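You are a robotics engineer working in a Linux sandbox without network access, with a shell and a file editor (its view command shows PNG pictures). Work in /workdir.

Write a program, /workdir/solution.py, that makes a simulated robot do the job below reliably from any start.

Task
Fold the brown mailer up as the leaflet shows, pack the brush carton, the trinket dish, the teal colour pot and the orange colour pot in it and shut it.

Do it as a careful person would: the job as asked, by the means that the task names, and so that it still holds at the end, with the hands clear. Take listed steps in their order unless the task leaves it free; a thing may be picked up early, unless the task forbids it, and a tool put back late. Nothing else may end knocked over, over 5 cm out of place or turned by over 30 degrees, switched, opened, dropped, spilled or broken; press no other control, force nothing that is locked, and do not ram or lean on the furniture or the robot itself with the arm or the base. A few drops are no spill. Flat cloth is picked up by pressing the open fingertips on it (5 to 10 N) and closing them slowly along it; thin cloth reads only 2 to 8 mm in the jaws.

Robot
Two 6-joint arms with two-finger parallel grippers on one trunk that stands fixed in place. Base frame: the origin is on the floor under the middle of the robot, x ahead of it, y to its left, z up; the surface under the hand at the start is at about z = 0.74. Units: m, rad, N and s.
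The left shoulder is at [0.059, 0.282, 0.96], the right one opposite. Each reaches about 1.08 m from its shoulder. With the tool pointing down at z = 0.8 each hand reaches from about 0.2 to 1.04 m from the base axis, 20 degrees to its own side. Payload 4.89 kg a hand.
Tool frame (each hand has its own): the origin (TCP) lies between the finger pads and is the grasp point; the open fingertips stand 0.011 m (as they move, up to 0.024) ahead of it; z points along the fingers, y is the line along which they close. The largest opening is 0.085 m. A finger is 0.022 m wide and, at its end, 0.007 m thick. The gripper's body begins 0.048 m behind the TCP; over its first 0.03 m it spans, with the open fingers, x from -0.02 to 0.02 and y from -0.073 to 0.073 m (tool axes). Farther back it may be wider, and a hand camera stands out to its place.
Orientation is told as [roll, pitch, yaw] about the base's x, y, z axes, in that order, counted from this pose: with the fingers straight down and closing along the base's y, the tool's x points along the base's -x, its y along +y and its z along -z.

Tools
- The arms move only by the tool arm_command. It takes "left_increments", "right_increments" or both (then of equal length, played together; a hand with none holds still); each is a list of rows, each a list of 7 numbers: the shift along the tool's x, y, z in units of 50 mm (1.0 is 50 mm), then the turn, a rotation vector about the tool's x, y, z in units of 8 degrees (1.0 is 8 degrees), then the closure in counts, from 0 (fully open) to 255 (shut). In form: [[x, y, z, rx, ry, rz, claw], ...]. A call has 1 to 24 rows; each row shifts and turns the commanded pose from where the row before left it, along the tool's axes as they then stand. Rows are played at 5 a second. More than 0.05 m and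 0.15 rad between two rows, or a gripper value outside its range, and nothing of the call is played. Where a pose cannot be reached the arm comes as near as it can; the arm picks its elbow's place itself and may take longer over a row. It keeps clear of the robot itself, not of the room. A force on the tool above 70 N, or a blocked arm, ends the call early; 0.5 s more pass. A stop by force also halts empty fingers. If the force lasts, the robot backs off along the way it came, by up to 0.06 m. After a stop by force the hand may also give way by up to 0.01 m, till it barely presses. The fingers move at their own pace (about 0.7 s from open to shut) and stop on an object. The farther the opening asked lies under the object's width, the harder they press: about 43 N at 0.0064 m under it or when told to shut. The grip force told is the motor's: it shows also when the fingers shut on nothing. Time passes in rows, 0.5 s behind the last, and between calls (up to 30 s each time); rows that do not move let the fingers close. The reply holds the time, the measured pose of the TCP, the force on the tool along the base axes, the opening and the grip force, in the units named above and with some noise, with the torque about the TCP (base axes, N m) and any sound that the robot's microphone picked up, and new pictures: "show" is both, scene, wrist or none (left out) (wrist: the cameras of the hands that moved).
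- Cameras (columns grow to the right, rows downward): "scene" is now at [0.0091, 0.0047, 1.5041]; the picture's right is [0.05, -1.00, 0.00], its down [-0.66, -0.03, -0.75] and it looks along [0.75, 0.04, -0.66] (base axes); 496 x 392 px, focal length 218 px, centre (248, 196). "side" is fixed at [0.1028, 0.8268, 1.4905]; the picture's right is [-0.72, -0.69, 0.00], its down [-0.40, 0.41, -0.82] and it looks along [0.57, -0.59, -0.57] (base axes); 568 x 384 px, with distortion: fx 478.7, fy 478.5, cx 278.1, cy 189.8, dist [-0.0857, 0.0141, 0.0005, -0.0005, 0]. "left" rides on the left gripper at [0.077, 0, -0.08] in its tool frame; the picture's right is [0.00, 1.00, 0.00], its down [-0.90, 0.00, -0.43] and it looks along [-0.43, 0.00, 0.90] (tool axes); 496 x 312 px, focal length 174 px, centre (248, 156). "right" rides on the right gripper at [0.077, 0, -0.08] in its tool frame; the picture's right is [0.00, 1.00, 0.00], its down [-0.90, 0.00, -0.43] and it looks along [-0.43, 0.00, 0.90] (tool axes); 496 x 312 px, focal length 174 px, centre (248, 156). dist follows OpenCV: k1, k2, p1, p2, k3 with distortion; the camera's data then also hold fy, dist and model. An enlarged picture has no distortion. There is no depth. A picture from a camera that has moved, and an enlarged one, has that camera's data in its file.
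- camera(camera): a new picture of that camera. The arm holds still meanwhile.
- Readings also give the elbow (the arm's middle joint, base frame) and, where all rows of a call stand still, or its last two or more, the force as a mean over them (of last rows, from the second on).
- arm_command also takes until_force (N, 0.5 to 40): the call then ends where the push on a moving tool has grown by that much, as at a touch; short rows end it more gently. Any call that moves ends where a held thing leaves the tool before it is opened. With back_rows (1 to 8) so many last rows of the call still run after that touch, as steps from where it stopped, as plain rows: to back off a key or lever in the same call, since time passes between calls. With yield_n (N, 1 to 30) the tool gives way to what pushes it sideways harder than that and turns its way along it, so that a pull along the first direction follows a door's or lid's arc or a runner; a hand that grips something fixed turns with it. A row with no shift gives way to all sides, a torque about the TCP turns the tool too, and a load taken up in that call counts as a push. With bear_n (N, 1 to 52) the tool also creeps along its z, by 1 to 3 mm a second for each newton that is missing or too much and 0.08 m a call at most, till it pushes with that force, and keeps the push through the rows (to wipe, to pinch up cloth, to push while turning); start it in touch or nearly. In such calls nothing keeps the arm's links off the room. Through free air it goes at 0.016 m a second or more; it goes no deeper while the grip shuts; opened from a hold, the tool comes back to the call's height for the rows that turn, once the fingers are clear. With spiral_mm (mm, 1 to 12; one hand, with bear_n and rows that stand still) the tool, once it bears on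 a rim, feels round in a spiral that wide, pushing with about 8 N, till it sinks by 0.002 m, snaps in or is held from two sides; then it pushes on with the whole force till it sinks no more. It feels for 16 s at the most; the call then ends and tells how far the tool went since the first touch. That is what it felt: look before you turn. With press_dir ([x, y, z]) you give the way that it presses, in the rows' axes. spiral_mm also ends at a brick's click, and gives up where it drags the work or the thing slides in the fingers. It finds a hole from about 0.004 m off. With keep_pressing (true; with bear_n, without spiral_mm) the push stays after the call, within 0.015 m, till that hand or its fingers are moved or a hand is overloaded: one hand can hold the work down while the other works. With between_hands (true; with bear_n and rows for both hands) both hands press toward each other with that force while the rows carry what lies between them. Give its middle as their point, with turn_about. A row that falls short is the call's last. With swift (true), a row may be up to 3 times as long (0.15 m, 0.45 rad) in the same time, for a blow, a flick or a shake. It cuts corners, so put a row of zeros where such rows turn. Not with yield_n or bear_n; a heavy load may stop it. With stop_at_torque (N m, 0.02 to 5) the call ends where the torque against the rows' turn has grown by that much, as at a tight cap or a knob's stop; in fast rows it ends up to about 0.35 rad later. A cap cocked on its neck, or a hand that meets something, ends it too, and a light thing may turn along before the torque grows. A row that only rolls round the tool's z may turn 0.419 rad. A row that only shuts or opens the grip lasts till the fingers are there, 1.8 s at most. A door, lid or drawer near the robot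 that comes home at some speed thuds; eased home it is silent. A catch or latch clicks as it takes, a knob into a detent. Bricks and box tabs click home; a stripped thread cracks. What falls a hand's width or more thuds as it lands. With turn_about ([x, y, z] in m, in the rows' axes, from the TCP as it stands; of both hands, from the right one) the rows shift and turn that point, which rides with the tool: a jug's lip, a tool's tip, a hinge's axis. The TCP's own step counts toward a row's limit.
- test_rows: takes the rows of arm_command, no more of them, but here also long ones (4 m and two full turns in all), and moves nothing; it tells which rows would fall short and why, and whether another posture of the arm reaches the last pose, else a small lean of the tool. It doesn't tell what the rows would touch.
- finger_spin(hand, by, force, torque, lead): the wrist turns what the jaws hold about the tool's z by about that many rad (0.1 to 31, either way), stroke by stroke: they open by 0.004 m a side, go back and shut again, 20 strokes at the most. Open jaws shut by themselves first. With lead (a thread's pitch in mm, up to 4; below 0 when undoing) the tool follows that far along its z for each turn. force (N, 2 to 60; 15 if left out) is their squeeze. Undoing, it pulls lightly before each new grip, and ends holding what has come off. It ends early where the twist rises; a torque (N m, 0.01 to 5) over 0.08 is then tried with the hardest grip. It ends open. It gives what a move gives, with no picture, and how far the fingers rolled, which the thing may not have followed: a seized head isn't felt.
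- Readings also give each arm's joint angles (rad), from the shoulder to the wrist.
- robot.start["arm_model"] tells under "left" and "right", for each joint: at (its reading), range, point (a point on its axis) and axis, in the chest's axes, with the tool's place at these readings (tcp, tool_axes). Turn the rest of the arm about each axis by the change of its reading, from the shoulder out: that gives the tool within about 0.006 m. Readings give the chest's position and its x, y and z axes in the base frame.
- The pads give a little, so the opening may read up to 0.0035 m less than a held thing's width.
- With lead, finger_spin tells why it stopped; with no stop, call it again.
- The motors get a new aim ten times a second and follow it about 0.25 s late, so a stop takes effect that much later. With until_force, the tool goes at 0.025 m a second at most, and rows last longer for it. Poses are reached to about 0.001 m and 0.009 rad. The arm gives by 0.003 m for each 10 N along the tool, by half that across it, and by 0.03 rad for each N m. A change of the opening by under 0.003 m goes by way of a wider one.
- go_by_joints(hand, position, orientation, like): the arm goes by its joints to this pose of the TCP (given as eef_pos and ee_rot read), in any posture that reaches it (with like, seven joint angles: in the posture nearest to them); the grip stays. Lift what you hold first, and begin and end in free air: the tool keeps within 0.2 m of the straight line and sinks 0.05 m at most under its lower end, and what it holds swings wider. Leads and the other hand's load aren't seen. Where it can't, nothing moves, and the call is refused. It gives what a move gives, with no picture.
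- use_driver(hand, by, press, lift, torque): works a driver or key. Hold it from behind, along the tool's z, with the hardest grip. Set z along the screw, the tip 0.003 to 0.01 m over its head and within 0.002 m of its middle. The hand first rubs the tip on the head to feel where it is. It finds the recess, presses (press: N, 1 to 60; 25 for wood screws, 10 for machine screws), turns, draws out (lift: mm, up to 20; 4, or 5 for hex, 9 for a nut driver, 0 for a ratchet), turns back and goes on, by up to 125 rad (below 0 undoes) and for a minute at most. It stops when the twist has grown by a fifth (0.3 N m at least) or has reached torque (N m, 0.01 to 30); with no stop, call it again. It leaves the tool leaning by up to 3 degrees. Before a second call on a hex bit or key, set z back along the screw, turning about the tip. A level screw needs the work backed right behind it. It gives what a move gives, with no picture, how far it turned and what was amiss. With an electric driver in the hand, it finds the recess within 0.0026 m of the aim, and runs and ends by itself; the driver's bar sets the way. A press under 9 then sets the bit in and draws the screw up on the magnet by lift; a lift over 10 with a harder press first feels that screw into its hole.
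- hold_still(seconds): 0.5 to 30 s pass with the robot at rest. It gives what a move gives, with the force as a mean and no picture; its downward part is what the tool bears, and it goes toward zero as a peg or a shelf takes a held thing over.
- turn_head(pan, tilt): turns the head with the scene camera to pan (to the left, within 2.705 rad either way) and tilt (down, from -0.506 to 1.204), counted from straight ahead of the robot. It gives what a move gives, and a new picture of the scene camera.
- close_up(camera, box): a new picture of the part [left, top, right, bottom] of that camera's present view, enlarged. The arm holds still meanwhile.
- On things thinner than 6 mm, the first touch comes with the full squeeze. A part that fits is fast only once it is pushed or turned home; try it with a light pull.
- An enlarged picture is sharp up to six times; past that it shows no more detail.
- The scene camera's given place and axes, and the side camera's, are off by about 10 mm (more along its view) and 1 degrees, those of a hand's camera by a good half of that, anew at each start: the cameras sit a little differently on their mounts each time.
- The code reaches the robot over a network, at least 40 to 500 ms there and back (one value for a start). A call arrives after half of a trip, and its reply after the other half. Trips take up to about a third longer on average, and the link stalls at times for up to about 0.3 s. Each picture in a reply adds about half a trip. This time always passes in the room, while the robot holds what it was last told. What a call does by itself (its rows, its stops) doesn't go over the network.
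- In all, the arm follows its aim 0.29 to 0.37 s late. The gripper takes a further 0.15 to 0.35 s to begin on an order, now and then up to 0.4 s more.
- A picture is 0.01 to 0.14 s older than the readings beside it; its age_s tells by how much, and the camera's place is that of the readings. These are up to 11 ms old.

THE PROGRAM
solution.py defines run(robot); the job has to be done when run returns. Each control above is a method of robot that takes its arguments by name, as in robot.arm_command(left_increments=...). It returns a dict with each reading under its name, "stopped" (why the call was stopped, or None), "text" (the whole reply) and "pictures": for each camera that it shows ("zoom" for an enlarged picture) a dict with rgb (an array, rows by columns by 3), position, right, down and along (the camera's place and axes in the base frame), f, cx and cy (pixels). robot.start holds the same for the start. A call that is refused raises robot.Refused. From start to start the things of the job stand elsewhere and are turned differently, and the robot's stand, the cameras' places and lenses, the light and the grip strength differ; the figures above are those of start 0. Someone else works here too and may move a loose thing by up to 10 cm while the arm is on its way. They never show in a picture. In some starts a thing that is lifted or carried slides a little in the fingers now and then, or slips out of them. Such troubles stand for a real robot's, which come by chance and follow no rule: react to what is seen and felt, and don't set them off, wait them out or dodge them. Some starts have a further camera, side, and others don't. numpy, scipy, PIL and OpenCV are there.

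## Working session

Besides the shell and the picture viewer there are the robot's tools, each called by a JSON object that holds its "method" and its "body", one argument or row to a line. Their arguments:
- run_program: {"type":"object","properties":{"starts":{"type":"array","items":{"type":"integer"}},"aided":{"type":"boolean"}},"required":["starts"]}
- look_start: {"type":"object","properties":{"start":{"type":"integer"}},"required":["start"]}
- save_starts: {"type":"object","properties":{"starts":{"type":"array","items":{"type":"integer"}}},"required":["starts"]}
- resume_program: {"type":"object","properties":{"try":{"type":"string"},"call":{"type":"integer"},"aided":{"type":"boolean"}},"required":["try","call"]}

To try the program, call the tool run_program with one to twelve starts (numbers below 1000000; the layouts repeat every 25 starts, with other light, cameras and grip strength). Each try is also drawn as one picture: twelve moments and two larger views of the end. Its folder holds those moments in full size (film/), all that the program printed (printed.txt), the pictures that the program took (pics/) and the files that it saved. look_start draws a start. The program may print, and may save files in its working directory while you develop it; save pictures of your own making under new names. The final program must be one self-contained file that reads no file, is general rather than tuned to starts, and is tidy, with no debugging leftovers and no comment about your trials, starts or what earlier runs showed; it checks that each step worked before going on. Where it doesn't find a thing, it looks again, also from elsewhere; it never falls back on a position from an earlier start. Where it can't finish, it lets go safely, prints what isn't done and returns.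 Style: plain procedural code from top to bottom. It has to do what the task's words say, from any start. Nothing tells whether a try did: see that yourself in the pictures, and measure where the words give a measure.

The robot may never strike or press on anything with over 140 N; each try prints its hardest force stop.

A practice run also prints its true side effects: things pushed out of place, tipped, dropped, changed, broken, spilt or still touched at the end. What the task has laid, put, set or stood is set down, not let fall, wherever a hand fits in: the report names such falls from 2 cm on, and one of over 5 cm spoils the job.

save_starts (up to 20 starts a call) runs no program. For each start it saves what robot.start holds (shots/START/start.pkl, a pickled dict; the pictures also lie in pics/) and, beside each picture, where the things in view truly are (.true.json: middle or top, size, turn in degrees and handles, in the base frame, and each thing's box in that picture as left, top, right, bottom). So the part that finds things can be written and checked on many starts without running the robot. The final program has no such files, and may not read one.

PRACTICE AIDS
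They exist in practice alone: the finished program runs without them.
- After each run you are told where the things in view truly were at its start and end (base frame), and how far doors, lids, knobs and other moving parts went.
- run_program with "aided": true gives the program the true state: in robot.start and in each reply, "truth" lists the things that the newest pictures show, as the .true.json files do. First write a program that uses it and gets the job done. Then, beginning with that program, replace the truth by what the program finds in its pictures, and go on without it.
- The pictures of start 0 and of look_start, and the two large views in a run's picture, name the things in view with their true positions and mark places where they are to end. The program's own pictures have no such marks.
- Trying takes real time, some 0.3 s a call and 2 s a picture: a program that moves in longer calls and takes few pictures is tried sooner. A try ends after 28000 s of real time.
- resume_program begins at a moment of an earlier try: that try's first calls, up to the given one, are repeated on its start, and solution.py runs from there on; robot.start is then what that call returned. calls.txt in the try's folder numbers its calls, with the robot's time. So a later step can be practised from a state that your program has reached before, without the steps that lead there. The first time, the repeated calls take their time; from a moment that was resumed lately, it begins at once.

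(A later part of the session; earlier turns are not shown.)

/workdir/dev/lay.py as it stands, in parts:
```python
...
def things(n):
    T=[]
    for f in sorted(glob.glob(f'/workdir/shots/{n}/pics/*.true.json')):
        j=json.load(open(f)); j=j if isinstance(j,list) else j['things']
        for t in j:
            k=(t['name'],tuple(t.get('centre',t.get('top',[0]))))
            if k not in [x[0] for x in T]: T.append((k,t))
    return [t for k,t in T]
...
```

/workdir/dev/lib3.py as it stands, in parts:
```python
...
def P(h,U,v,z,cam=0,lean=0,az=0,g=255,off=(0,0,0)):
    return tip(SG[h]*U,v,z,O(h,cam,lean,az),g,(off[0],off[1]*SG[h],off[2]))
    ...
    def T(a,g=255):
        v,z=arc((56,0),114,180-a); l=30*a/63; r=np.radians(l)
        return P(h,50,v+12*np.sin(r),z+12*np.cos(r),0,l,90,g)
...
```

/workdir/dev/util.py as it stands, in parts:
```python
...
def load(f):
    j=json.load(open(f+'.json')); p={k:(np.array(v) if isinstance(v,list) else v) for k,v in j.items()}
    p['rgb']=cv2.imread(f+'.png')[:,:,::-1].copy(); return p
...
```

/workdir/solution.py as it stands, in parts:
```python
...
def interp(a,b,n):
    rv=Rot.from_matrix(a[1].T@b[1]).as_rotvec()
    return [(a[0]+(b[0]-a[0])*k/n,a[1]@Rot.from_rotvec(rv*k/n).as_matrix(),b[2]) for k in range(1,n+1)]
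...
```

View /workdir/view/m.png

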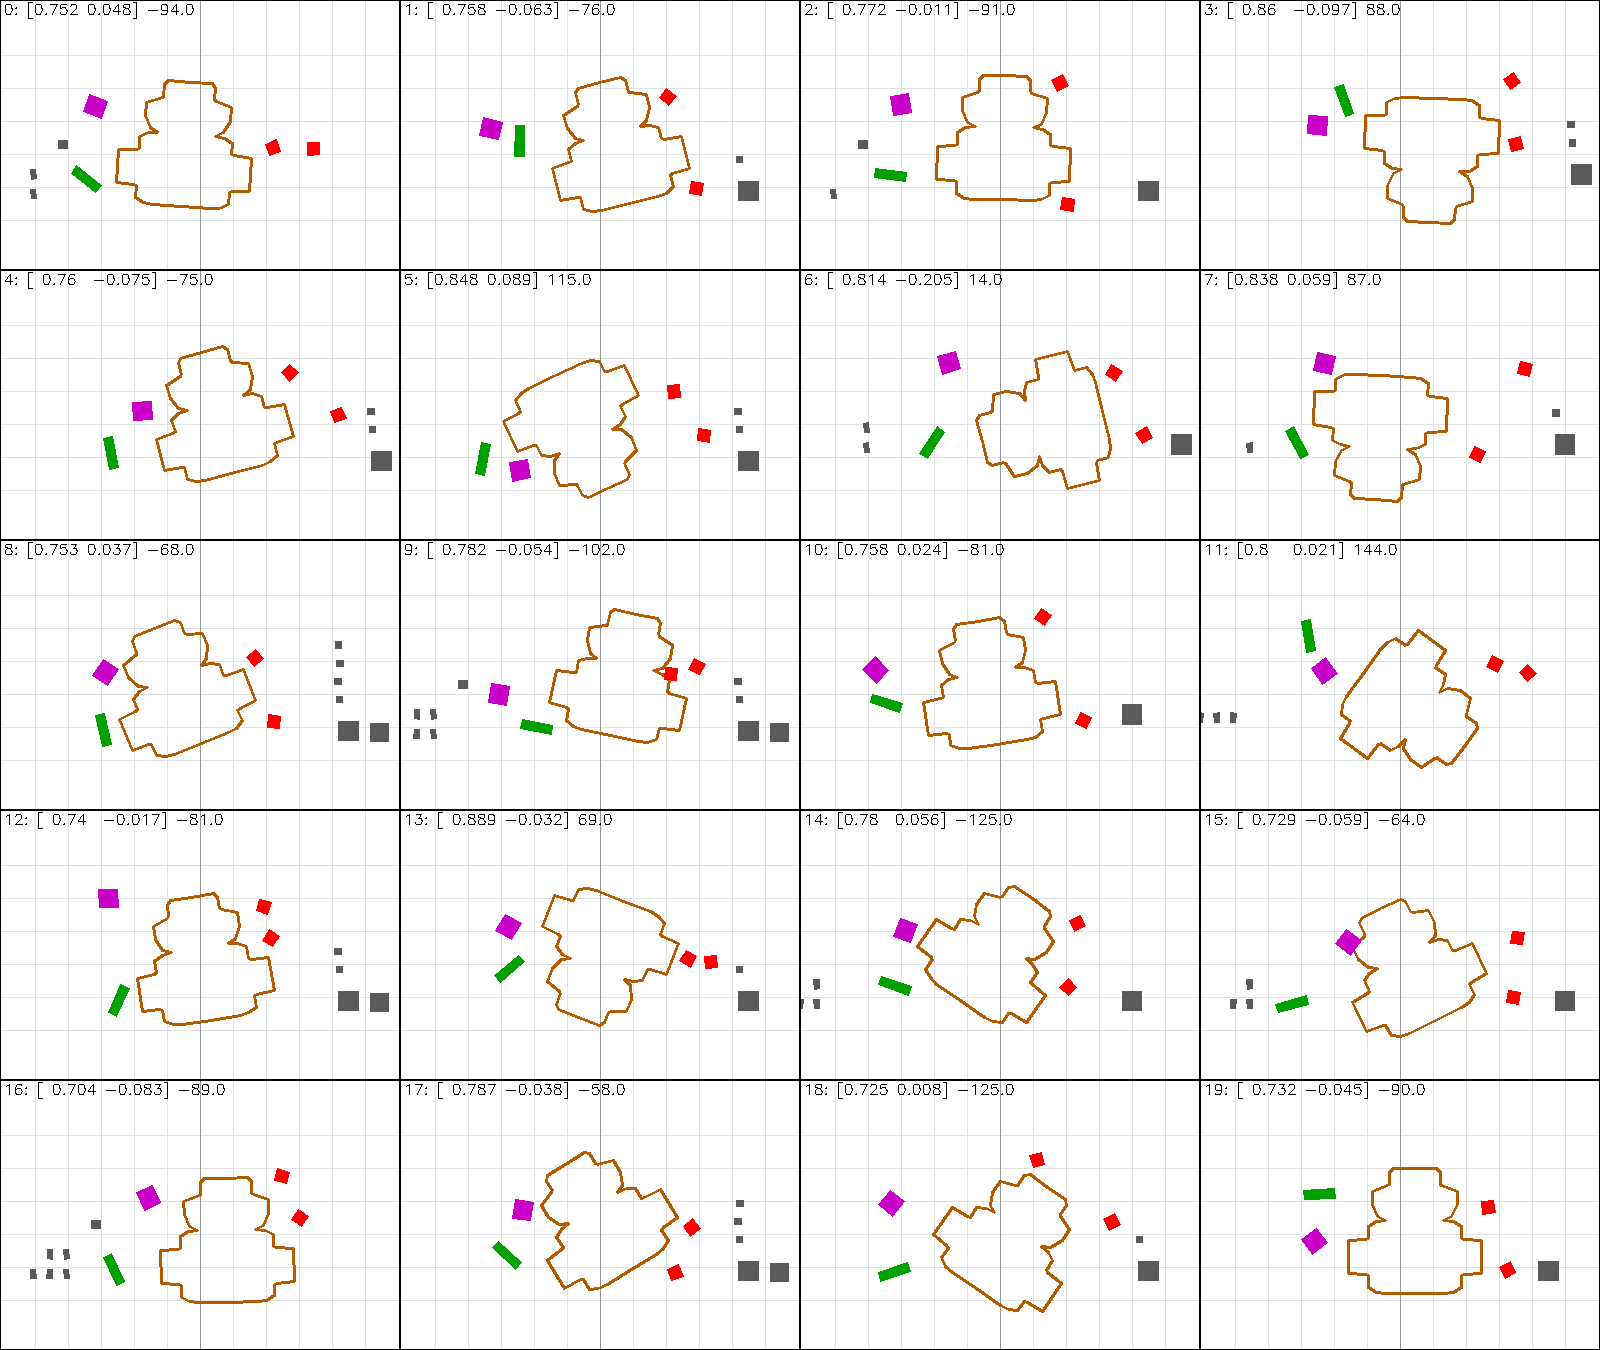

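```bash
cd /workdir; python3 - <<'EOF'
import pickle,numpy as np
from scipy.spatial.transform import Rotation as Rot
np.set_printoptions(precision=3,suppress=True,linewidth=200)
R0=np.diag([-1.,1,-1])
for n in range(20):
    s=pickle.load(open(f'shots/{n}/start.pkl','rb')); P=s['pictures']; o=f"{n} "
    for k in ('scene','left','right'):
        p=P[k]; o+=f"{k} {p['rgb'].shape[:2]} f{p['f']:.0f} {p.get('model','')} {np.round(p['dist'],2) if 'dist' in p else ''} "
        if k=='scene': o+=f"{np.array(p['position'])} "
        if k=='left':
            R=Rot.from_euler('xyz',s['left_ee_rot']).as_matrix()@R0
            o+=f"{R.T@(np.array(p['position'])-s['left_eef_pos'])} {R.T@p['along']} "
    print(o, s.get('chest position'), s.get('head pan, tilt'), np.array(s['left_eef_pos']), np.array(s['right_eef_pos']))
print(s.keys(), {k:(v if k!='rgb' else 0) for k,v in P['scene'].items()})
import sys; sys.path.insert(0,'dev')
from lay import things
N={}
for n in range(20):
    for t in things(n):
        if 'mailer' not in t['name'] : N.setdefault(t['name'],[]).append((t.get('size'),t.get('foot_top_z')))
for k,v in N.items(): print(k,len(v),set(map(str,v)))
EOF
cat runs/034_start0/pics/$(ls runs/034_start0/pics | grep zoom.json | head -1)
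```

```text
0 scene (392, 496) f218   [0.009 0.005 1.504] left (312, 496) f174   [ 0.078 -0.001 -0.081] [-0.432  0.     0.902] right (312, 496) f174    [-0.0001, -0.0, 0.96] [0.049, 0.724] [0.71  0.283 1.012] [ 0.649 -0.22   1.063]
1 scene (392, 496) f232   [ 0.008 -0.002  1.502] left (312, 496) f174   [ 0.078  0.001 -0.081] [-0.431 -0.001  0.902] right (312, 496) f174    [0.0001, -0.0001, 0.9601] [-0.017, 0.744] [0.529 0.184 1.066] [ 0.573 -0.21   0.997]
2 scene (392, 496) f257   [0.006 0.012 1.499] left (312, 496) f174   [ 0.076  0.001 -0.081] [-0.43   0.001  0.903] right (312, 496) f174    [-0.0001, 0.0002, 0.9599] [0.131, 0.775] [0.677 0.288 1.061] [ 0.582 -0.277  1.024]
3 scene (392, 496) f251   [ 0.01  -0.002  1.505] left (312, 496) f174   [ 0.077 -0.001 -0.08 ] [-0.43  -0.002  0.903] right (312, 496) f174    [0.0001, 0.0001, 0.9601] [-0.021, 0.717] [0.536 0.164 1.08 ] [ 0.679 -0.416  1.062]
4 scene (392, 496) f204   [ 0.009 -0.003  1.504] left (312, 496) f174   [ 0.076  0.    -0.08 ] [-0.431 -0.002  0.902] right (312, 496) f174    [-0.0, -0.0001, 0.9602] [-0.03, 0.731] [0.588 0.137 1.038] [ 0.658 -0.413  0.974]
5 scene (392, 496) f220   [0.007 0.009 1.5  ] left (312, 496) f174   [ 0.076  0.001 -0.08 ] [-0.432 -0.     0.902] right (312, 496) f174    [0.0, 0.0001, 0.9598] [0.093, 0.766] [0.513 0.226 1.059] [ 0.622 -0.226  1.022]
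6 scene (392, 496) f202   [ 0.009 -0.007  1.503] left (312, 496) f174   [ 0.077 -0.001 -0.08 ] [-0.429  0.     0.903] right (312, 496) f174    [0.0002, 0.0001, 0.9601] [-0.075, 0.735] [0.653 0.18  1.052] [ 0.568 -0.345  1.014]
7 scene (392, 496) f201   [0.014 0.011 1.516] left (312, 496) f174   [ 0.076  0.001 -0.081] [-0.431  0.001  0.902] right (312, 496) f174    [-0.0001, 0.0, 0.9599] [0.108, 0.6] [0.535 0.295 1.075] [ 0.637 -0.27   1.03 ]
8 scene (392, 496) f194   [0.007 0.006 1.501] left (312, 496) f174   [ 0.076 -0.    -0.08 ] [-0.43   0.     0.903] right (312, 496) f174    [0.0001, -0.0, 0.9599] [0.059, 0.759] [0.504 0.246 1.06 ] [ 0.711 -0.338  0.988]
9 scene (392, 496) f239   [0.006 0.006 1.5  ] left (312, 496) f174   [ 0.078 -0.    -0.08 ] [-0.431 -0.001  0.902] right (312, 496) f174    [-0.0003, 0.0001, 0.96] [0.07, 0.773] [0.667 0.316 1.003] [ 0.688 -0.379  1.067]
10 scene (392, 496) f192   [ 0.018 -0.006  1.525] left (312, 496) f174   [ 0.076 -0.001 -0.08 ] [-0.43  -0.001  0.903] right (312, 496) f174    [0.0001, -0.0001, 0.9598] [-0.056, 0.515] [0.559 0.284 1.054] [ 0.526 -0.194  0.984]
11 scene (392, 496) f253   [0.005 0.007 1.498] left (312, 496) f174   [ 0.077  0.001 -0.081] [-0.429  0.     0.903] right (312, 496) f174    [0.0, -0.0, 0.9601] [0.075, 0.789] [0.387 0.611 1.02 ] [ 0.505 -0.244  1.063]
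12 scene (392, 496) f256   [0.008 0.001 1.502] left (312, 496) f174   [ 0.076 -0.001 -0.08 ] [-0.429  0.     0.903] right (312, 496) f174    [-0.0002, 0.0001, 0.9601] [0.009, 0.749] [0.696 0.229 1.016] [ 0.668 -0.339  0.982]
13 scene (392, 496) f232   [0.01  0.001 1.505] left (312, 496) f174   [ 0.076  0.    -0.08 ] [-0.43  -0.     0.903] right (312, 496) f174    [-0.0003, -0.0001, 0.9599] [0.012, 0.717] [0.609 0.203 1.057] [ 0.624 -0.252  1.075]
14 scene (392, 496) f190   [0.017 0.012 1.524] left (312, 496) f174   [ 0.078  0.    -0.081] [-0.431  0.     0.902] right (312, 496) f174    [0.0, 0.0, 0.9601] [0.119, 0.52] [0.556 0.326 1.016] [ 0.56  -0.199  1.056]
15 scene (392, 496) f188   [ 0.006 -0.002  1.498] left (312, 496) f174   [ 0.077 -0.001 -0.08 ] [-0.429  0.001  0.903] right (312, 496) f174    [0.0001, -0.0001, 0.9599] [-0.016, 0.789] [0.591 0.235 1.061] [ 0.501 -0.317  1.057]
16 scene (392, 496) f213   [ 0.007 -0.005  1.5  ] left (312, 496) f174   [ 0.075  0.001 -0.081] [-0.43   0.001  0.903] right (312, 496) f174    [-0.0002, -0.0001, 0.96] [-0.052, 0.768] [0.637 0.263 0.994] [ 0.561 -0.261  1.079]
17 scene (392, 496) f240   [0.015 0.002 1.516] left (312, 496) f174   [ 0.078  0.    -0.081] [-0.43   0.001  0.903] right (312, 496) f174    [-0.0001, 0.0002, 0.9599] [0.019, 0.6] [0.663 0.288 1.044] [ 0.71  -0.331  0.975]
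18 scene (392, 496) f219   [ 0.008 -0.002  1.501] left (312, 496) f174   [ 0.076 -0.001 -0.081] [-0.43  -0.     0.903] right (312, 496) f174    [-0.0001, 0.0001, 0.9601] [-0.017, 0.754] [0.52  0.209 1.05 ] [ 0.676 -0.208  1.003]
19 scene (392, 496) f204   [ 0.006 -0.009  1.5  ] left (312, 496) f174   [ 0.078  0.001 -0.081] [-0.429  0.     0.903] right (312, 496) f174    [0.0001, 0.0001, 0.9599] [-0.101, 0.766] [0.569 0.186 1.01 ] [ 0.547 -0.272  1.021]
dict_keys(['stopped', 'text', 'time_s', 'left_eef_pos', 'left_ee_rot', 'left_wrist_force', 'left_moment', 'left_width', 'left_gripper_force', 'left_joint angles', 'left_elbow', 'right_eef_pos', 'right_ee_rot', 'right_wrist_force', 'right_moment', 'right_width', 'right_gripper_force', 'right_joint angles', 'right_elbow', 'chest position', 'chest axes', 'head pan, tilt', 'pictures', 'arm_model']) {'position': array([ 0.006, -0.009,  1.5  ]), 'right': array([-0.101, -0.995,  0.   ]), 'down': array([-0.69,  0.07, -0.72]), 'along': array([ 0.717, -0.073, -0.694]), 'f': 203.8, 'cx': 248.0, 'cy': 196.0, 'age_s': 0.017, 'rgb': 0}
brush carton 20 {'([0.095, 0.028, 0.018], [0.74, 0.758])'}
trinket dish 20 {'([0.058, 0.055, 0.02], [0.74, 0.76])', '([0.058, 0.055, 0.02], [0.74, 0.761])'}
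colour pot 40 {'([0.037, 0.037, 0.021], [0.74, 0.761])'}
brass thumb nut 4 {'([0.025, 0.025, 0.012], [0.74, 0.752])'}
letter d block 8 {'([0.016, 0.028, 0.031], [0.745, 0.776])'}
letter a block 7 {'([0.016, 0.028, 0.031], [0.745, 0.776])'}
pouring collar 17 {'([0.059, 0.059, 0.012], [0.74, 0.752])'}
mould key 21 {'([0.019, 0.019, 0.016], [0.74, 0.756])'}
plaster cup model 6 {'([0.054, 0.054, 0.052], [0.74, 0.792])'}
letter e block 5 {'([0.016, 0.028, 0.031], [0.745, 0.776])'}
letter m block 2 {'([0.016, 0.028, 0.031], [0.745, 0.776])'}
letter h block 2 {'([0.016, 0.028, 0.031], [0.745, 0.776])'}
{"position": [0.0091, 0.0047, 1.5041], "right": [0.0493, -0.9988, 0.0], "down": [-0.6617, -0.0326, -0.7491], "along": [0.7482, 0.0369, -0.6625], "f": 1274.8, "cx": 201.2, "cy": 158.0, "age_s": 0.086}
```

```bash
cd /workdir; python3 - <<'EOF'
import cv2,numpy as np
ims=[]
for n in range(20):
    a=cv2.imread(f'shots/{n}/pics/000_scene.png'); H,W=a.shape[:2]
    a=cv2.resize(a,(400,int(400*H/W)),interpolation=cv2.INTER_AREA); a=cv2.copyMakeBorder(a,0,max(0,300-a.shape[0]),0,0,0)[:300]; cv2.putText(a,str(n),(3,16),0,0.6,(0,0,255),2); ims.append(a)
cv2.imwrite('view/m.png',np.vstack([np.hstack(ims[i:i+4]) for i in range(0,20,4)]))
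EOF
```

```text
(no output)
```

View /workdir/view/m.png

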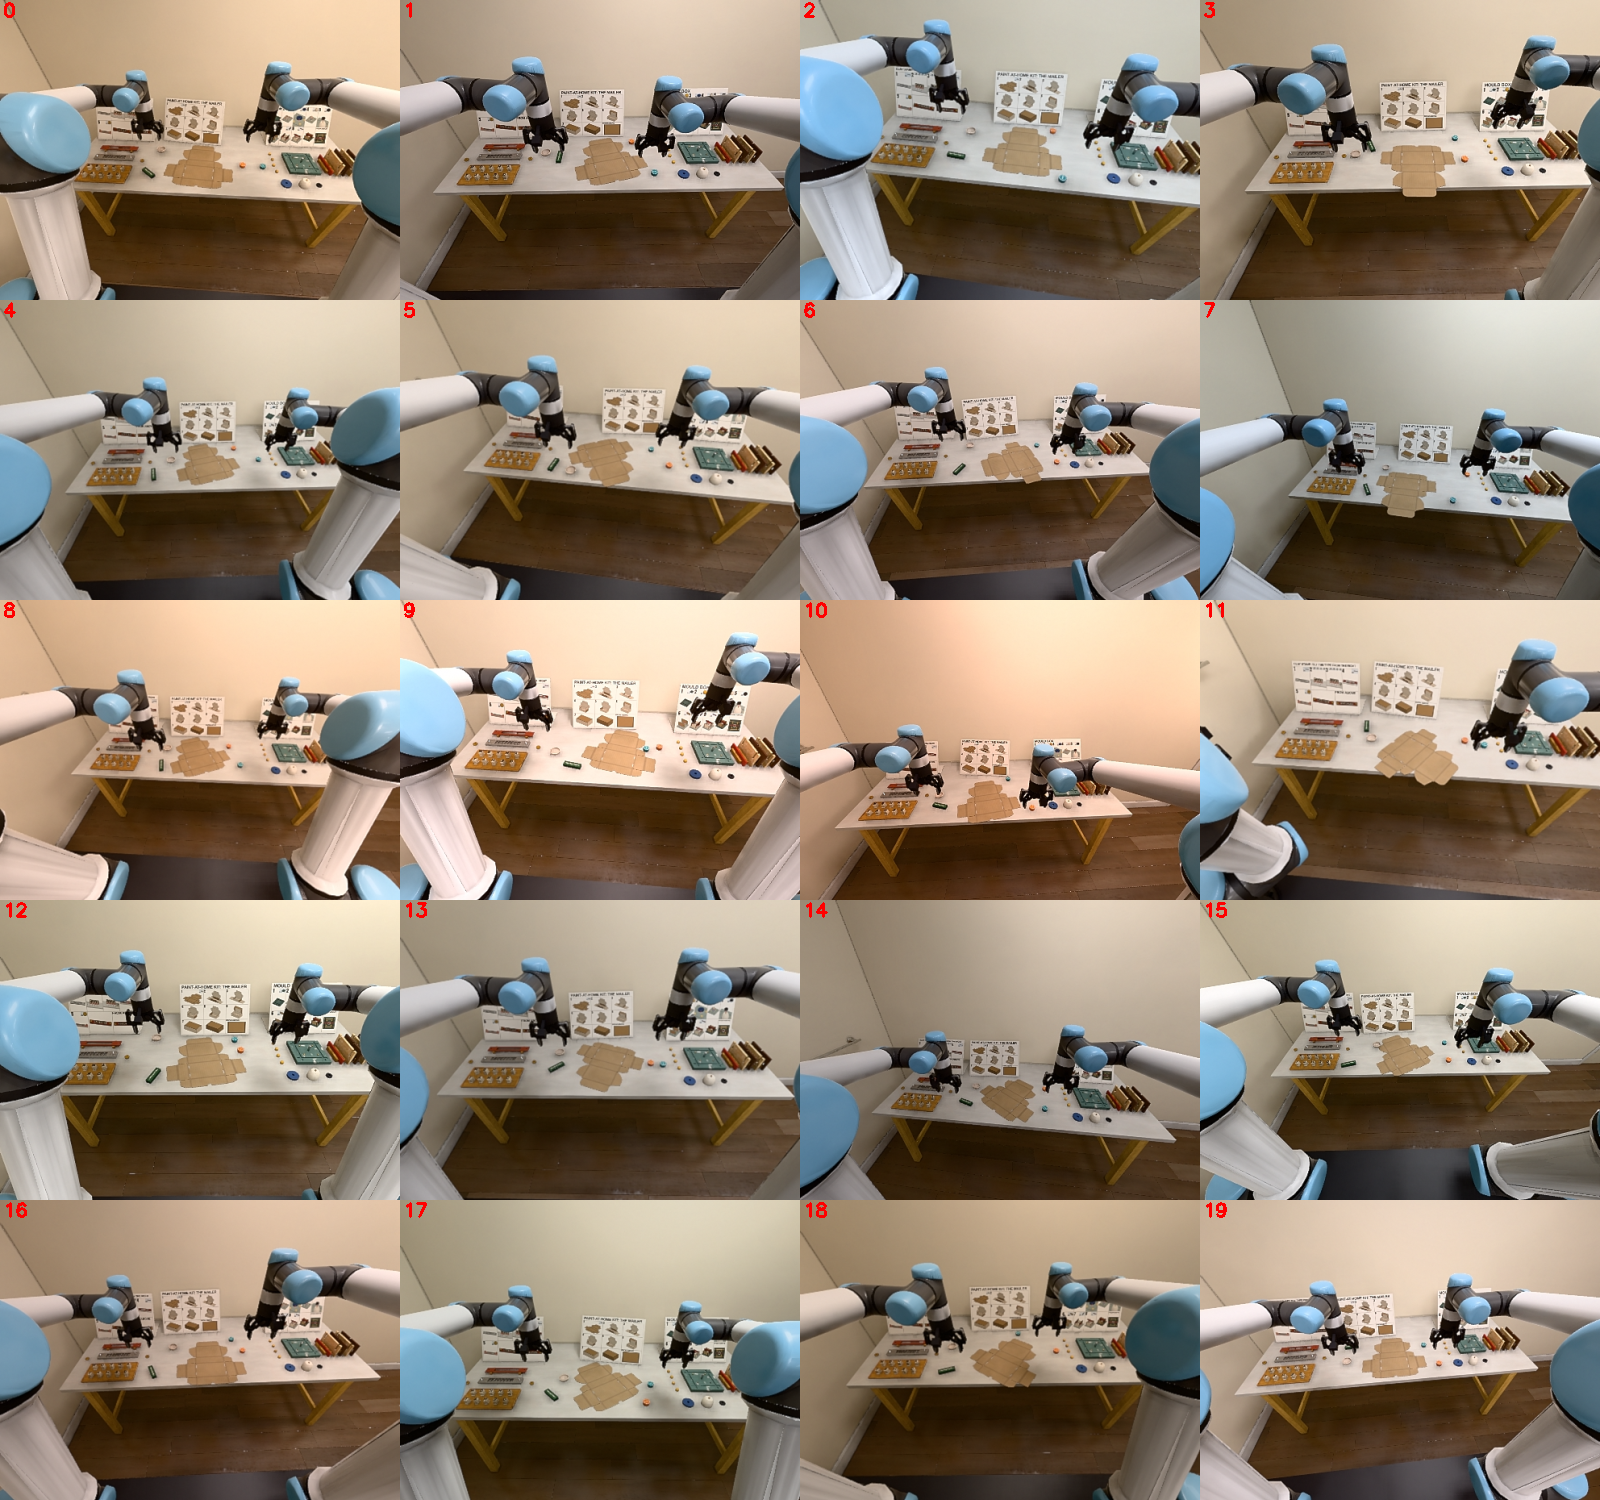

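```bash
cd /workdir
cat > dev/p1.py <<'EOF'
"""Folds a flat mailer into a box, packs four things in it and shuts it.

Lengths are in mm and angles in degrees. A pose is (TCP position, tool axes, jaw opening).
The mailer's own frame has its origin in the middle of the base panel, v pointing to the lid
and u to the side. In a hand's poses u counts toward that hand's own side, and so do azimuths:
0 is outward, 90 toward the lid, -90 toward the front wall, 180 inward.
"""
import cv2
import numpy as np
from scipy import ndimage
from scipy.optimize import least_squares
from scipy.spatial.transform import Rotation

HANDS = ("left", "right")
SIDE = {"left": 1, "right": -1}
OTHER = {"left": "right", "right": "left"}
X, Y, Z = np.eye(3)
FINGERS_DOWN = np.diag([-1.0, 1.0, -1.0])
TABLE_Z = 740.0
OPEN = 85.0

state = {}


class Trouble(Exception):
    """A step did not work."""


# ---------------------------------------------------------------- geometry

def turn(axis, angle):
    return Rotation.from_rotvec(np.asarray(axis, float) * np.radians(angle)).as_matrix()


def unit(angle):
    return np.array([np.cos(np.radians(angle)), np.sin(np.radians(angle))])


def level(angle):
    return np.append(unit(angle), 0.0)


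def bearing(vector):
    return np.degrees(np.arctan2(vector[1], vector[0]))


def wrap(angle, period=360):
    return (angle + period / 2) % period - period / 2


def tip_length(opening):
    """How far the fingertips stand ahead of the TCP."""
    return np.interp(opening, [0, 21, 42, 64, 85], [23.9, 23.5, 21.5, 17.5, 10.8])


def hand_axes(camera, lean=0, toward=0):
    """Fingers down, the hand's camera on the bearing 'camera', the wrist leaning to the bearing 'toward'."""
    return turn(level(toward + 90), lean) @ turn(Z, camera + 180) @ FINGERS_DOWN


def tip_pose(point, axes, opening=0.0, offset=(0, 0, 0)):
    """The pose that has the middle of the fingertips, plus an offset in tool axes, at a point."""
    return point - axes @ (np.asarray(offset, float) + Z * tip_length(opening)), axes, opening


def raised(pose, height):
    return pose[0] + Z * height, pose[1], pose[2]


def backed(pose, length):
    return pose[0] - pose[1][:, 2] * length, pose[1], pose[2]


def opened(pose, opening):
    return pose[0], pose[1], opening


def box_point(u, v, z=0.0):
    x, y, heading = state["box"]
    return np.array([x, y, TABLE_Z + z]) + v * level(heading) + u * level(heading + 90)


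def box_bearing(hand, azimuth):
    return state["box"][2] + SIDE[hand] * (90 - azimuth)


def at(hand, u, v, z, camera=0, lean=0, toward=0, opening=0.0, offset=(0, 0, 0)):
    """A fingertip pose in the mailer's frame, mirrored for the right hand."""
    axes = hand_axes(box_bearing(hand, camera), lean, box_bearing(hand, toward))
    return tip_pose(box_point(SIDE[hand] * u, v, z), axes, opening, offset)


# ---------------------------------------------------------------- motion

def note(reply):
    if "left_eef_pos" in reply:
        state["reply"] = reply
    state["clicks"] += sum(line.count("click") for line in reply["text"].split("\n") if line.startswith("heard"))
    return reply


def wait(seconds=0.5):
    return note(state["robot"].hold_still(seconds=seconds))


def measured(hand):
    reply = state["reply"]
    axes = Rotation.from_euler("xyz", reply[hand + "_ee_rot"]).as_matrix() @ FINGERS_DOWN
    return np.array(reply[hand + "_eef_pos"]) * 1000, axes, reply[hand + "_width"] * 1000


def force(hand):
    reply = state["reply"]
    return np.array(reply.get(hand + "_mean force", reply[hand + "_wrist_force"]))


def take_readings_as_aim():
    for hand in HANDS:
        position, axes, opening = measured(hand)
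        state[hand] = position, axes, state[hand][2] if hand in state else opening


def rows_along(start, poses):
    rows = []
    for before, after in zip([start] + poses, poses):
        shift = before[1].T @ (after[0] - before[0]) / 50
        twist = Rotation.from_matrix(before[1].T @ after[1]).as_rotvec() / np.radians(8)
        rows.append([float(n) for n in (*shift, *twist, np.clip(255 * (1 - after[2] / OPEN), 0, 255))])
    return rows


def in_steps(ways, step, twist):
    """Cuts the hands' lists of poses into equally many steps that are short enough for a row."""
    now = {hand: state[hand] for hand in ways}
    steps = {hand: [] for hand in ways}
    for k in range(max(map(len, ways.values()))):
        goal = {hand: way[min(k, len(way) - 1)] for hand, way in ways.items()}
        shift = {hand: goal[hand][0] - now[hand][0] for hand in ways}
        swing = {hand: Rotation.from_matrix(now[hand][1].T @ goal[hand][1]).as_rotvec() for hand in ways}
        count = max(max(np.linalg.norm(shift[hand]) / step, np.degrees(np.linalg.norm(swing[hand])) / twist) for hand in ways)
        count = max(1, int(np.ceil(count - 1e-6)))
        for hand in ways:
            steps[hand] += [(now[hand][0] + shift[hand] * part, now[hand][1] @ Rotation.from_rotvec(swing[hand] * part).as_matrix(),
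                             goal[hand][2]) for part in np.arange(1, count + 1) / count]
        now = goal
    return steps


def move_both(ways, step=40, twist=8):
    steps = in_steps(ways, step, twist)
    while any(steps.values()):
        rows = {hand + "_increments": rows_along(state[hand], poses[:24]) for hand, poses in steps.items()}
        reply = note(state["robot"].arm_command(**rows))
        for hand in steps:
            state[hand] = steps[hand][:24][-1]
            steps[hand] = steps[hand][24:]
        if reply["stopped"] or "short" in reply["text"]:
            print(reply["text"])
            take_readings_as_aim()
            return


def move(hand, *poses, step=40, twist=8):
    move_both({hand: list(poses)}, step, twist)


def aside(hand):
    return tip_pose(np.array([500.0, SIDE[hand] * 430.0, TABLE_Z + 230]), FINGERS_DOWN)


def viewpoint(target, distance, camera, lean, toward):
    """The pose from which a hand's camera sees a point clear of the fingers."""
    axes = hand_axes(camera, lean, toward)
    sight = axes @ turn(Y, -14) @ Z
    return target - sight * distance - axes @ np.array([77.0, 0, -80]), axes, 0.0
EOF
cat dev/p1.py - > solution.py <<'EOF'
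import pickle
def run(robot):
    state.update(robot=robot,clicks=0); note(robot.start); take_readings_as_aim(); D=[]
    def keep(tag,r,cam,h=None):
        D.append(dict(tag=tag,pic=r["pictures"][cam],pose=state.get(h),meas=measured(h) if h else None,truth=r.get("truth")))
    move_both({h:[aside(h)] for h in HANDS})
    r=robot.camera(camera="scene"); keep("scene",r,"scene"); c=r["pictures"]["scene"]
    T=list(r["truth"])
    for y in (330,0,-330):
        P=np.array([[x,y+d,740] for x in (540,1120) for d in (-200,200)])/1000-c["position"]; z=P@c["along"]
        u=c["cx"]+c["f"]*(P@c["right"])/z; v=c["cy"]+c["f"]*(P@c["down"])/z
        r=robot.close_up(camera="scene",box=[int(u.min()),int(v.min()),int(u.max()),int(v.max())]); keep("tile",r,"zoom")
    m=[t for t in T if t["name"]=="brown mailer"][0]; state["box"]=np.array([m["centre"][0]*1000,m["centre"][1]*1000,m["yaw"]+90]); mid=box_point(0,60)
    for h in HANDS:
        s=SIDE[h]
        for dist,cam,lean,tow in ((380,180,15,180),(240,180+s*55,35,s*110),(330,s*90,20,s*130),(300,s*35,35,s*160)):
            p=viewpoint(mid,dist,cam,lean,tow)
            if dist==240: print(robot.test_rows(**{h+"_increments":rows_along(state[h],[p,(p[0]+X*300,p[1],0)])}))
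            move(h,p); keep("cal_"+h,robot.camera(camera=h),h,h)
        move(h,viewpoint(mid,380,s*110,15,180))
        for t in T:
            if t["name"] in (("brush carton","trinket dish") if h=="left" else ("colour pot",)):
                o=np.array(t["centre"])*1000; lean=np.clip((np.hypot(o[0]-59,o[1]-s*282)-800)/4,0,40)
                p=tip_pose(o+Z*70,hand_axes(180,lean,180),85)
                move(h,raised(p,60),p); keep("item",robot.camera(camera=h),h,h); move(h,raised(p,60))
        move(h,aside(h))
    pickle.dump(D,open("data.pkl","wb"))
EOF
```

```text
(no output)
```

{"method": "run_program", "body": {
  "starts": [1,3,5,6,7,9,10,11,13,14,15,16],
  "aided": true
}}

```text
start 1: the program ran to its end; ended at 74 s after 39 calls; force stops 0; side effects: none; picture: runs/035_start1/film.png
truly, at the start (base frame, m): brown mailer middle [0.758, -0.063, 0.741], turned -76.0 degrees; brush carton middle [0.841, 0.243, 0.749], turned 179.0 degrees; brown mailer inside top [0.761, -0.062, 0.742], turned -76.0 degrees; trinket dish middle [0.878, 0.331, 0.75], turned 77.0 degrees; colour pot middle [0.698, -0.293, 0.75], turned -100.0 degrees; colour pot middle [0.974, -0.205, 0.75], turned 141.0 degrees; brown mailer right front ear middle [0.706, -0.192, 0.741], turned to -0.0 degrees (shut 90.0, open 0.0); brown mailer front wall middle [0.677, -0.083, 0.741], turned to 0.0 degrees (shut 90.0, open 0.0); brown mailer right outer wall middle [0.786, -0.177, 0.741], turned to -0.0 degrees (shut 90.0, open 0.0); brown mailer right wall top middle [0.793, -0.206, 0.741], turned to 0.0 degrees (shut 90.0, open 0.0); brown mailer right inner wall middle [0.8, -0.234, 0.741], turned to 0.0 degrees (shut 90.0, open 0.0); brown mailer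 left front ear middle [0.651, 0.027, 0.741], turned to -0.0 degrees (shut 90.0, open 0.0); pouring collar middle [0.69, -0.45, 0.746], turned -90.0 degrees; brown mailer left inner wall middle [0.715, 0.108, 0.741], turned to 0.0 degrees (shut 90.0, open 0.0); mould key middle [0.785, -0.423, 0.748], turned -90.0 degrees; brown mailer right back ear middle [0.864, -0.153, 0.741], turned to 0.0 degrees (shut 90.0, open 0.0)
truly, at the end (base frame, m): brown mailer middle [0.758, -0.063, 0.741], turned -76.0 degrees; brush carton middle [0.841, 0.243, 0.749], turned 179.0 degrees; brown mailer inside top [0.761, -0.062, 0.742], turned -76.0 degrees; trinket dish middle [0.878, 0.331, 0.75], turned 77.0 degrees; colour pot middle [0.698, -0.293, 0.75], turned -100.0 degrees; colour pot middle [0.974, -0.205, 0.75], turned 141.0 degrees; letter d block middle [0.68, 0.505, 0.76], turned 94.0 degrees; pouring collar middle [0.69, -0.45, 0.746], turned -90.0 degrees; plaster cup model middle [0.685, -0.545, 0.766], turned -90.0 degrees; letter e block middle [0.68, 0.555, 0.76], turned -93.0 degrees; letter a block middle [0.74, 0.505, 0.76], turned -85.0 degrees; letter h block middle [0.68, 0.605, 0.76], turned -87.0 degrees; letter m block middle [0.74, 0.555, 0.76], turned -92.0 degrees; type tray middle [0.71, 0.605, 0.745], turned -90.0 degrees; letter a block middle [0.68, 0.655, 0.76], turned -94.0 degrees; foot ring middle [0.69, -0.63, 0.745], turned -90.0 degrees
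truly, parts that move: brown mailer right front ear turns from 90 (shut) to 0 (open) degrees: -0 at the start, -0 to -0 on the way, -0 at the end; brown mailer front wall turns from 90 (shut) to 0 (open) degrees: 0 at the start, 0 to 0 on the way, 0 at the end; brown mailer right outer wall turns from 90 (shut) to 0 (open) degrees: -0 at the start, -0 to -0 on the way, -0 at the end; brown mailer right wall top turns from 90 (shut) to 0 (open) degrees: 0 at the start, 0 to 0 on the way, 0 at the end; brown mailer right inner wall turns from 90 (shut) to 0 (open) degrees: 0 at the start, 0 to 0 on the way, 0 at the end; brown mailer left front ear turns from 90 (shut) to 0 (open) degrees: -0 at the start, -0 to -0 on the way, -0 at the end; brown mailer left inner wall turns from 90 (shut) to 0 (open) degrees: 0 at the start, 0 to 0 on the way, 0 at the end; brown mailer right back ear turns from 90 (shut) to 0 (open) degrees: 0 at the start, 0 to 0 on the way, 0 at the end
1, -0.062, 0.742], 'size': [0.142, 0.086], 'yaw': -76.0}, {'name': 'trinket dish', 'centre': [0.878, 0.331, 0.75], 'size': [0.058, 0.055, 0.02], 'yaw': 77.0, 'tilt': 0, 'foot_top_z': [0.74, 0.76]}, {'name': 'colour pot', 'centre': [0.698, -0.293, 0.75], 'size': [0.037, 0.037, 0.021], 'yaw': -100.0, 'tilt': 0, 'foot_top_z': [0.74, 0.761]}, {'name': 'colour pot', 'centre': [0.974, -0.205, 0.75], 'size': [0.037, 0.037, 0.021], 'yaw': 141.0, 'tilt': 0, 'foot_top_z': [0.74, 0.761]}, {'name': 'brown mailer front wall', 'centre': [0.677, -0.083, 0.741], 'moves': 'turns', 'axis': [-0.24, 0.97, 0.0], 'pivot': [0.703, -0.076, 0.741], 'now': 0.0, 'shut_open': [90.0, 0.0]}, {'name': 'brown mailer left outer wall', 'centre': [0.729, 0.052, 0.741], 'moves': 'turns', 'axis': [0.97, 0.24, 0.0], 'pivot': [0.736, 0.025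, 0.741], 'now': -0.0, 'shut_open': [90.0, 0.0]}, {'name': 'brown mailer left front ear', 'centre': [0.651, 0.027, 0.741], 'handles': [[0.651, 0.047, 0.741]], 'moves': 'turns', 'axis': [0.97, 0.24, 0.0], 'pivot': [0.655, 0.003, 0.741], 'now': -0.0, 'shut_open': [90.0, 0.0]}, {'name': 'brown mailer back wall', 'centre': [0.838, -0.043, 0.741], 'moves': 'turns', 'axis': [0.24, -0.97, 0.0], 'pivot': [0.812, -0.049, 0.741], 'now': -0.0, 'shut_open': [90.0, 0.0]}, {'name': 'brown mailer left wall top', 'centre': [0.722, 0.08, 0.741], 'moves': 'turns', 'axis': [0.97, 0.24, 0.0], 'pivot': [0.723, 0.078, 0.741], 'now': 0.0, 'shut_open': [90.0, 0.0]}, {'name': 'letter d block', 'centre': [0.68, 0.505, 0.76], 'size': [0.016, 0.028, 0.031], 'yaw': 94.0, 'tilt': 0, 'foot_top_z': [0.745, 0.776]}, {'name': 'brown mailer left back ear', 'centre': [0.81, 0.066, 0.741], 'handles': [[0.801, 0.084, 0.741]], 'moves': 'turns', 'axis': [0.97, 0.24, 0.0], 'pivot': [0.817, 0.043, 0.741], 'now': 0.0, 'shut_open': [90.0, 0.0]}, {'name': 'brown mailer right outer wall', 'centre': [0.786, -0.177, 0.741], 'moves': 'turns', 'axis': [-0.97, -0.24, 0.0], 'pivot': [0.779, -0.151, 0.741], 'now': -0.0, 'shut_open': [90.0, 0.0]}, {'name': 'brown mailer right front ear', 'centre': [0.706, -0.192, 0.741], 'handles': [[0.714, -0.21, 0.741]], 'moves': 'turns', 'axis': [-0.97, -0.24, 0.0], 'pivot': [0.698, -0.169, 0.741], 'now': -0.0, 'shut_open': [90.0, 0.0]}, {'name': 'brown mailer left inner wall', 'centre': [0.715, 0.108, 0.741], 'handles': [[0.711, 0.126, 0.741]], 'moves': 'turns', 'axis': [0.97, 0.24, 0.0], 'pivot': [0.722, 0.082, 0.741], 'now': 0.0, 'shut_open': [90.0, 0.0]}], 'pictures': {}}

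start 3: the program ran to its end; ended at 54 s after 39 calls; force stops 0; side effects: none; picture: runs/035_start3/film.png
truly, at the start (base frame, m): brown mailer middle [0.86, -0.097, 0.741], turned 88.0 degrees; brush carton middle [0.964, 0.169, 0.749], turned 20.0 degrees; brown mailer inside top [0.856, -0.097, 0.742], turned 88.0 degrees; trinket dish middle [0.889, 0.25, 0.75], turned -95.0 degrees; colour pot middle [1.023, -0.34, 0.75], turned -57.0 degrees; colour pot middle [0.831, -0.352, 0.75], turned 15.0 degrees; pouring collar middle [0.74, -0.55, 0.746], turned -90.0 degrees; mould key middle [0.835, -0.523, 0.748], turned -90.0 degrees; plaster cup model middle [0.735, -0.645, 0.766], turned -90.0 degrees; brown mailer left lid wing middle [0.69, -0.193, 0.741], turned to 0.0 degrees (shut 90.0, open 0.0); brown mailer left inner wall middle [0.854, -0.273, 0.741], turned to 0.0 degrees (shut 90.0, open 0.0); mould key middle [0.89, -0.518, 0.748], turned -90.0 degrees; brown mailer left back ear middle [0.775, -0.207, 0.741], turned to 0.0 degrees (shut 90.0, open 0.0); brown mailer left wall top middle [0.855, -0.244, 0.741], turned to 0.0 degrees (shut 90.0, open 0.0); brown mailer right lid wing middle [0.697, 0.012, 0.741], turned to 0.0 degrees (shut 90.0, open 0.0); brown mailer left outer wall middle [0.856, -0.215, 0.741], turned to -0.0 degrees (shut 90.0, open 0.0)
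truly, at the end (base frame, m): brown mailer middle [0.86, -0.097, 0.741], turned 88.0 degrees; brush carton middle [0.964, 0.169, 0.749], turned 20.0 degrees; brown mailer inside top [0.856, -0.097, 0.742], turned 88.0 degrees; trinket dish middle [0.889, 0.25, 0.75], turned -95.0 degrees; colour pot middle [1.023, -0.34, 0.75], turned -57.0 degrees; colour pot middle [0.831, -0.352, 0.75], turned 15.0 degrees; letter e block middle [0.73, 0.455, 0.76], turned -93.0 degrees; letter d block middle [0.73, 0.405, 0.76], turned 94.0 degrees; letter h block middle [0.73, 0.505, 0.76], turned -87.0 degrees; letter a block middle [0.73, 0.555, 0.76], turned -94.0 degrees; pouring collar middle [0.74, -0.55, 0.746], turned -90.0 degrees; type tray middle [0.76, 0.505, 0.745], turned -90.0 degrees; letter m block middle [0.79, 0.455, 0.76], turned -92.0 degrees; letter a block middle [0.79, 0.405, 0.76], turned -85.0 degrees; letter k block middle [0.79, 0.505, 0.76], turned -86.0 degrees; letter d block middle [0.79, 0.555, 0.76], turned 87.0 degrees
truly, parts that move: brown mailer left lid wing turns from 90 (shut) to 0 (open) degrees: 0 at the start, 0 to 0 on the way, 0 at the end; brown mailer left inner wall turns from 90 (shut) to 0 (open) degrees: 0 at the start, 0 to 0 on the way, 0 at the end; brown mailer left back ear turns from 90 (shut) to 0 (open) degrees: 0 at the start, 0 to 0 on the way, 0 at the end; brown mailer left wall top turns from 90 (shut) to 0 (open) degrees: 0 at the start, 0 to 0 on the way, 0 at the end; brown mailer right lid wing turns from 90 (shut) to 0 (open) degrees: 0 at the start, 0 to 0 on the way, 0 at the end; brown mailer left outer wall turns from 90 (shut) to 0 (open) degrees: -0 at the start, -0 to -0 on the way, -0 at the end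; brown mailer lid turns from 90 (shut) to 0 (open) degrees: -0 at the start, -0 to -0 on the way, -0 at the end; brown mailer back wall turns from 90 (shut) to 0 (open) degrees: -0 at the start, -0 to -0 on the way, -0 at the end
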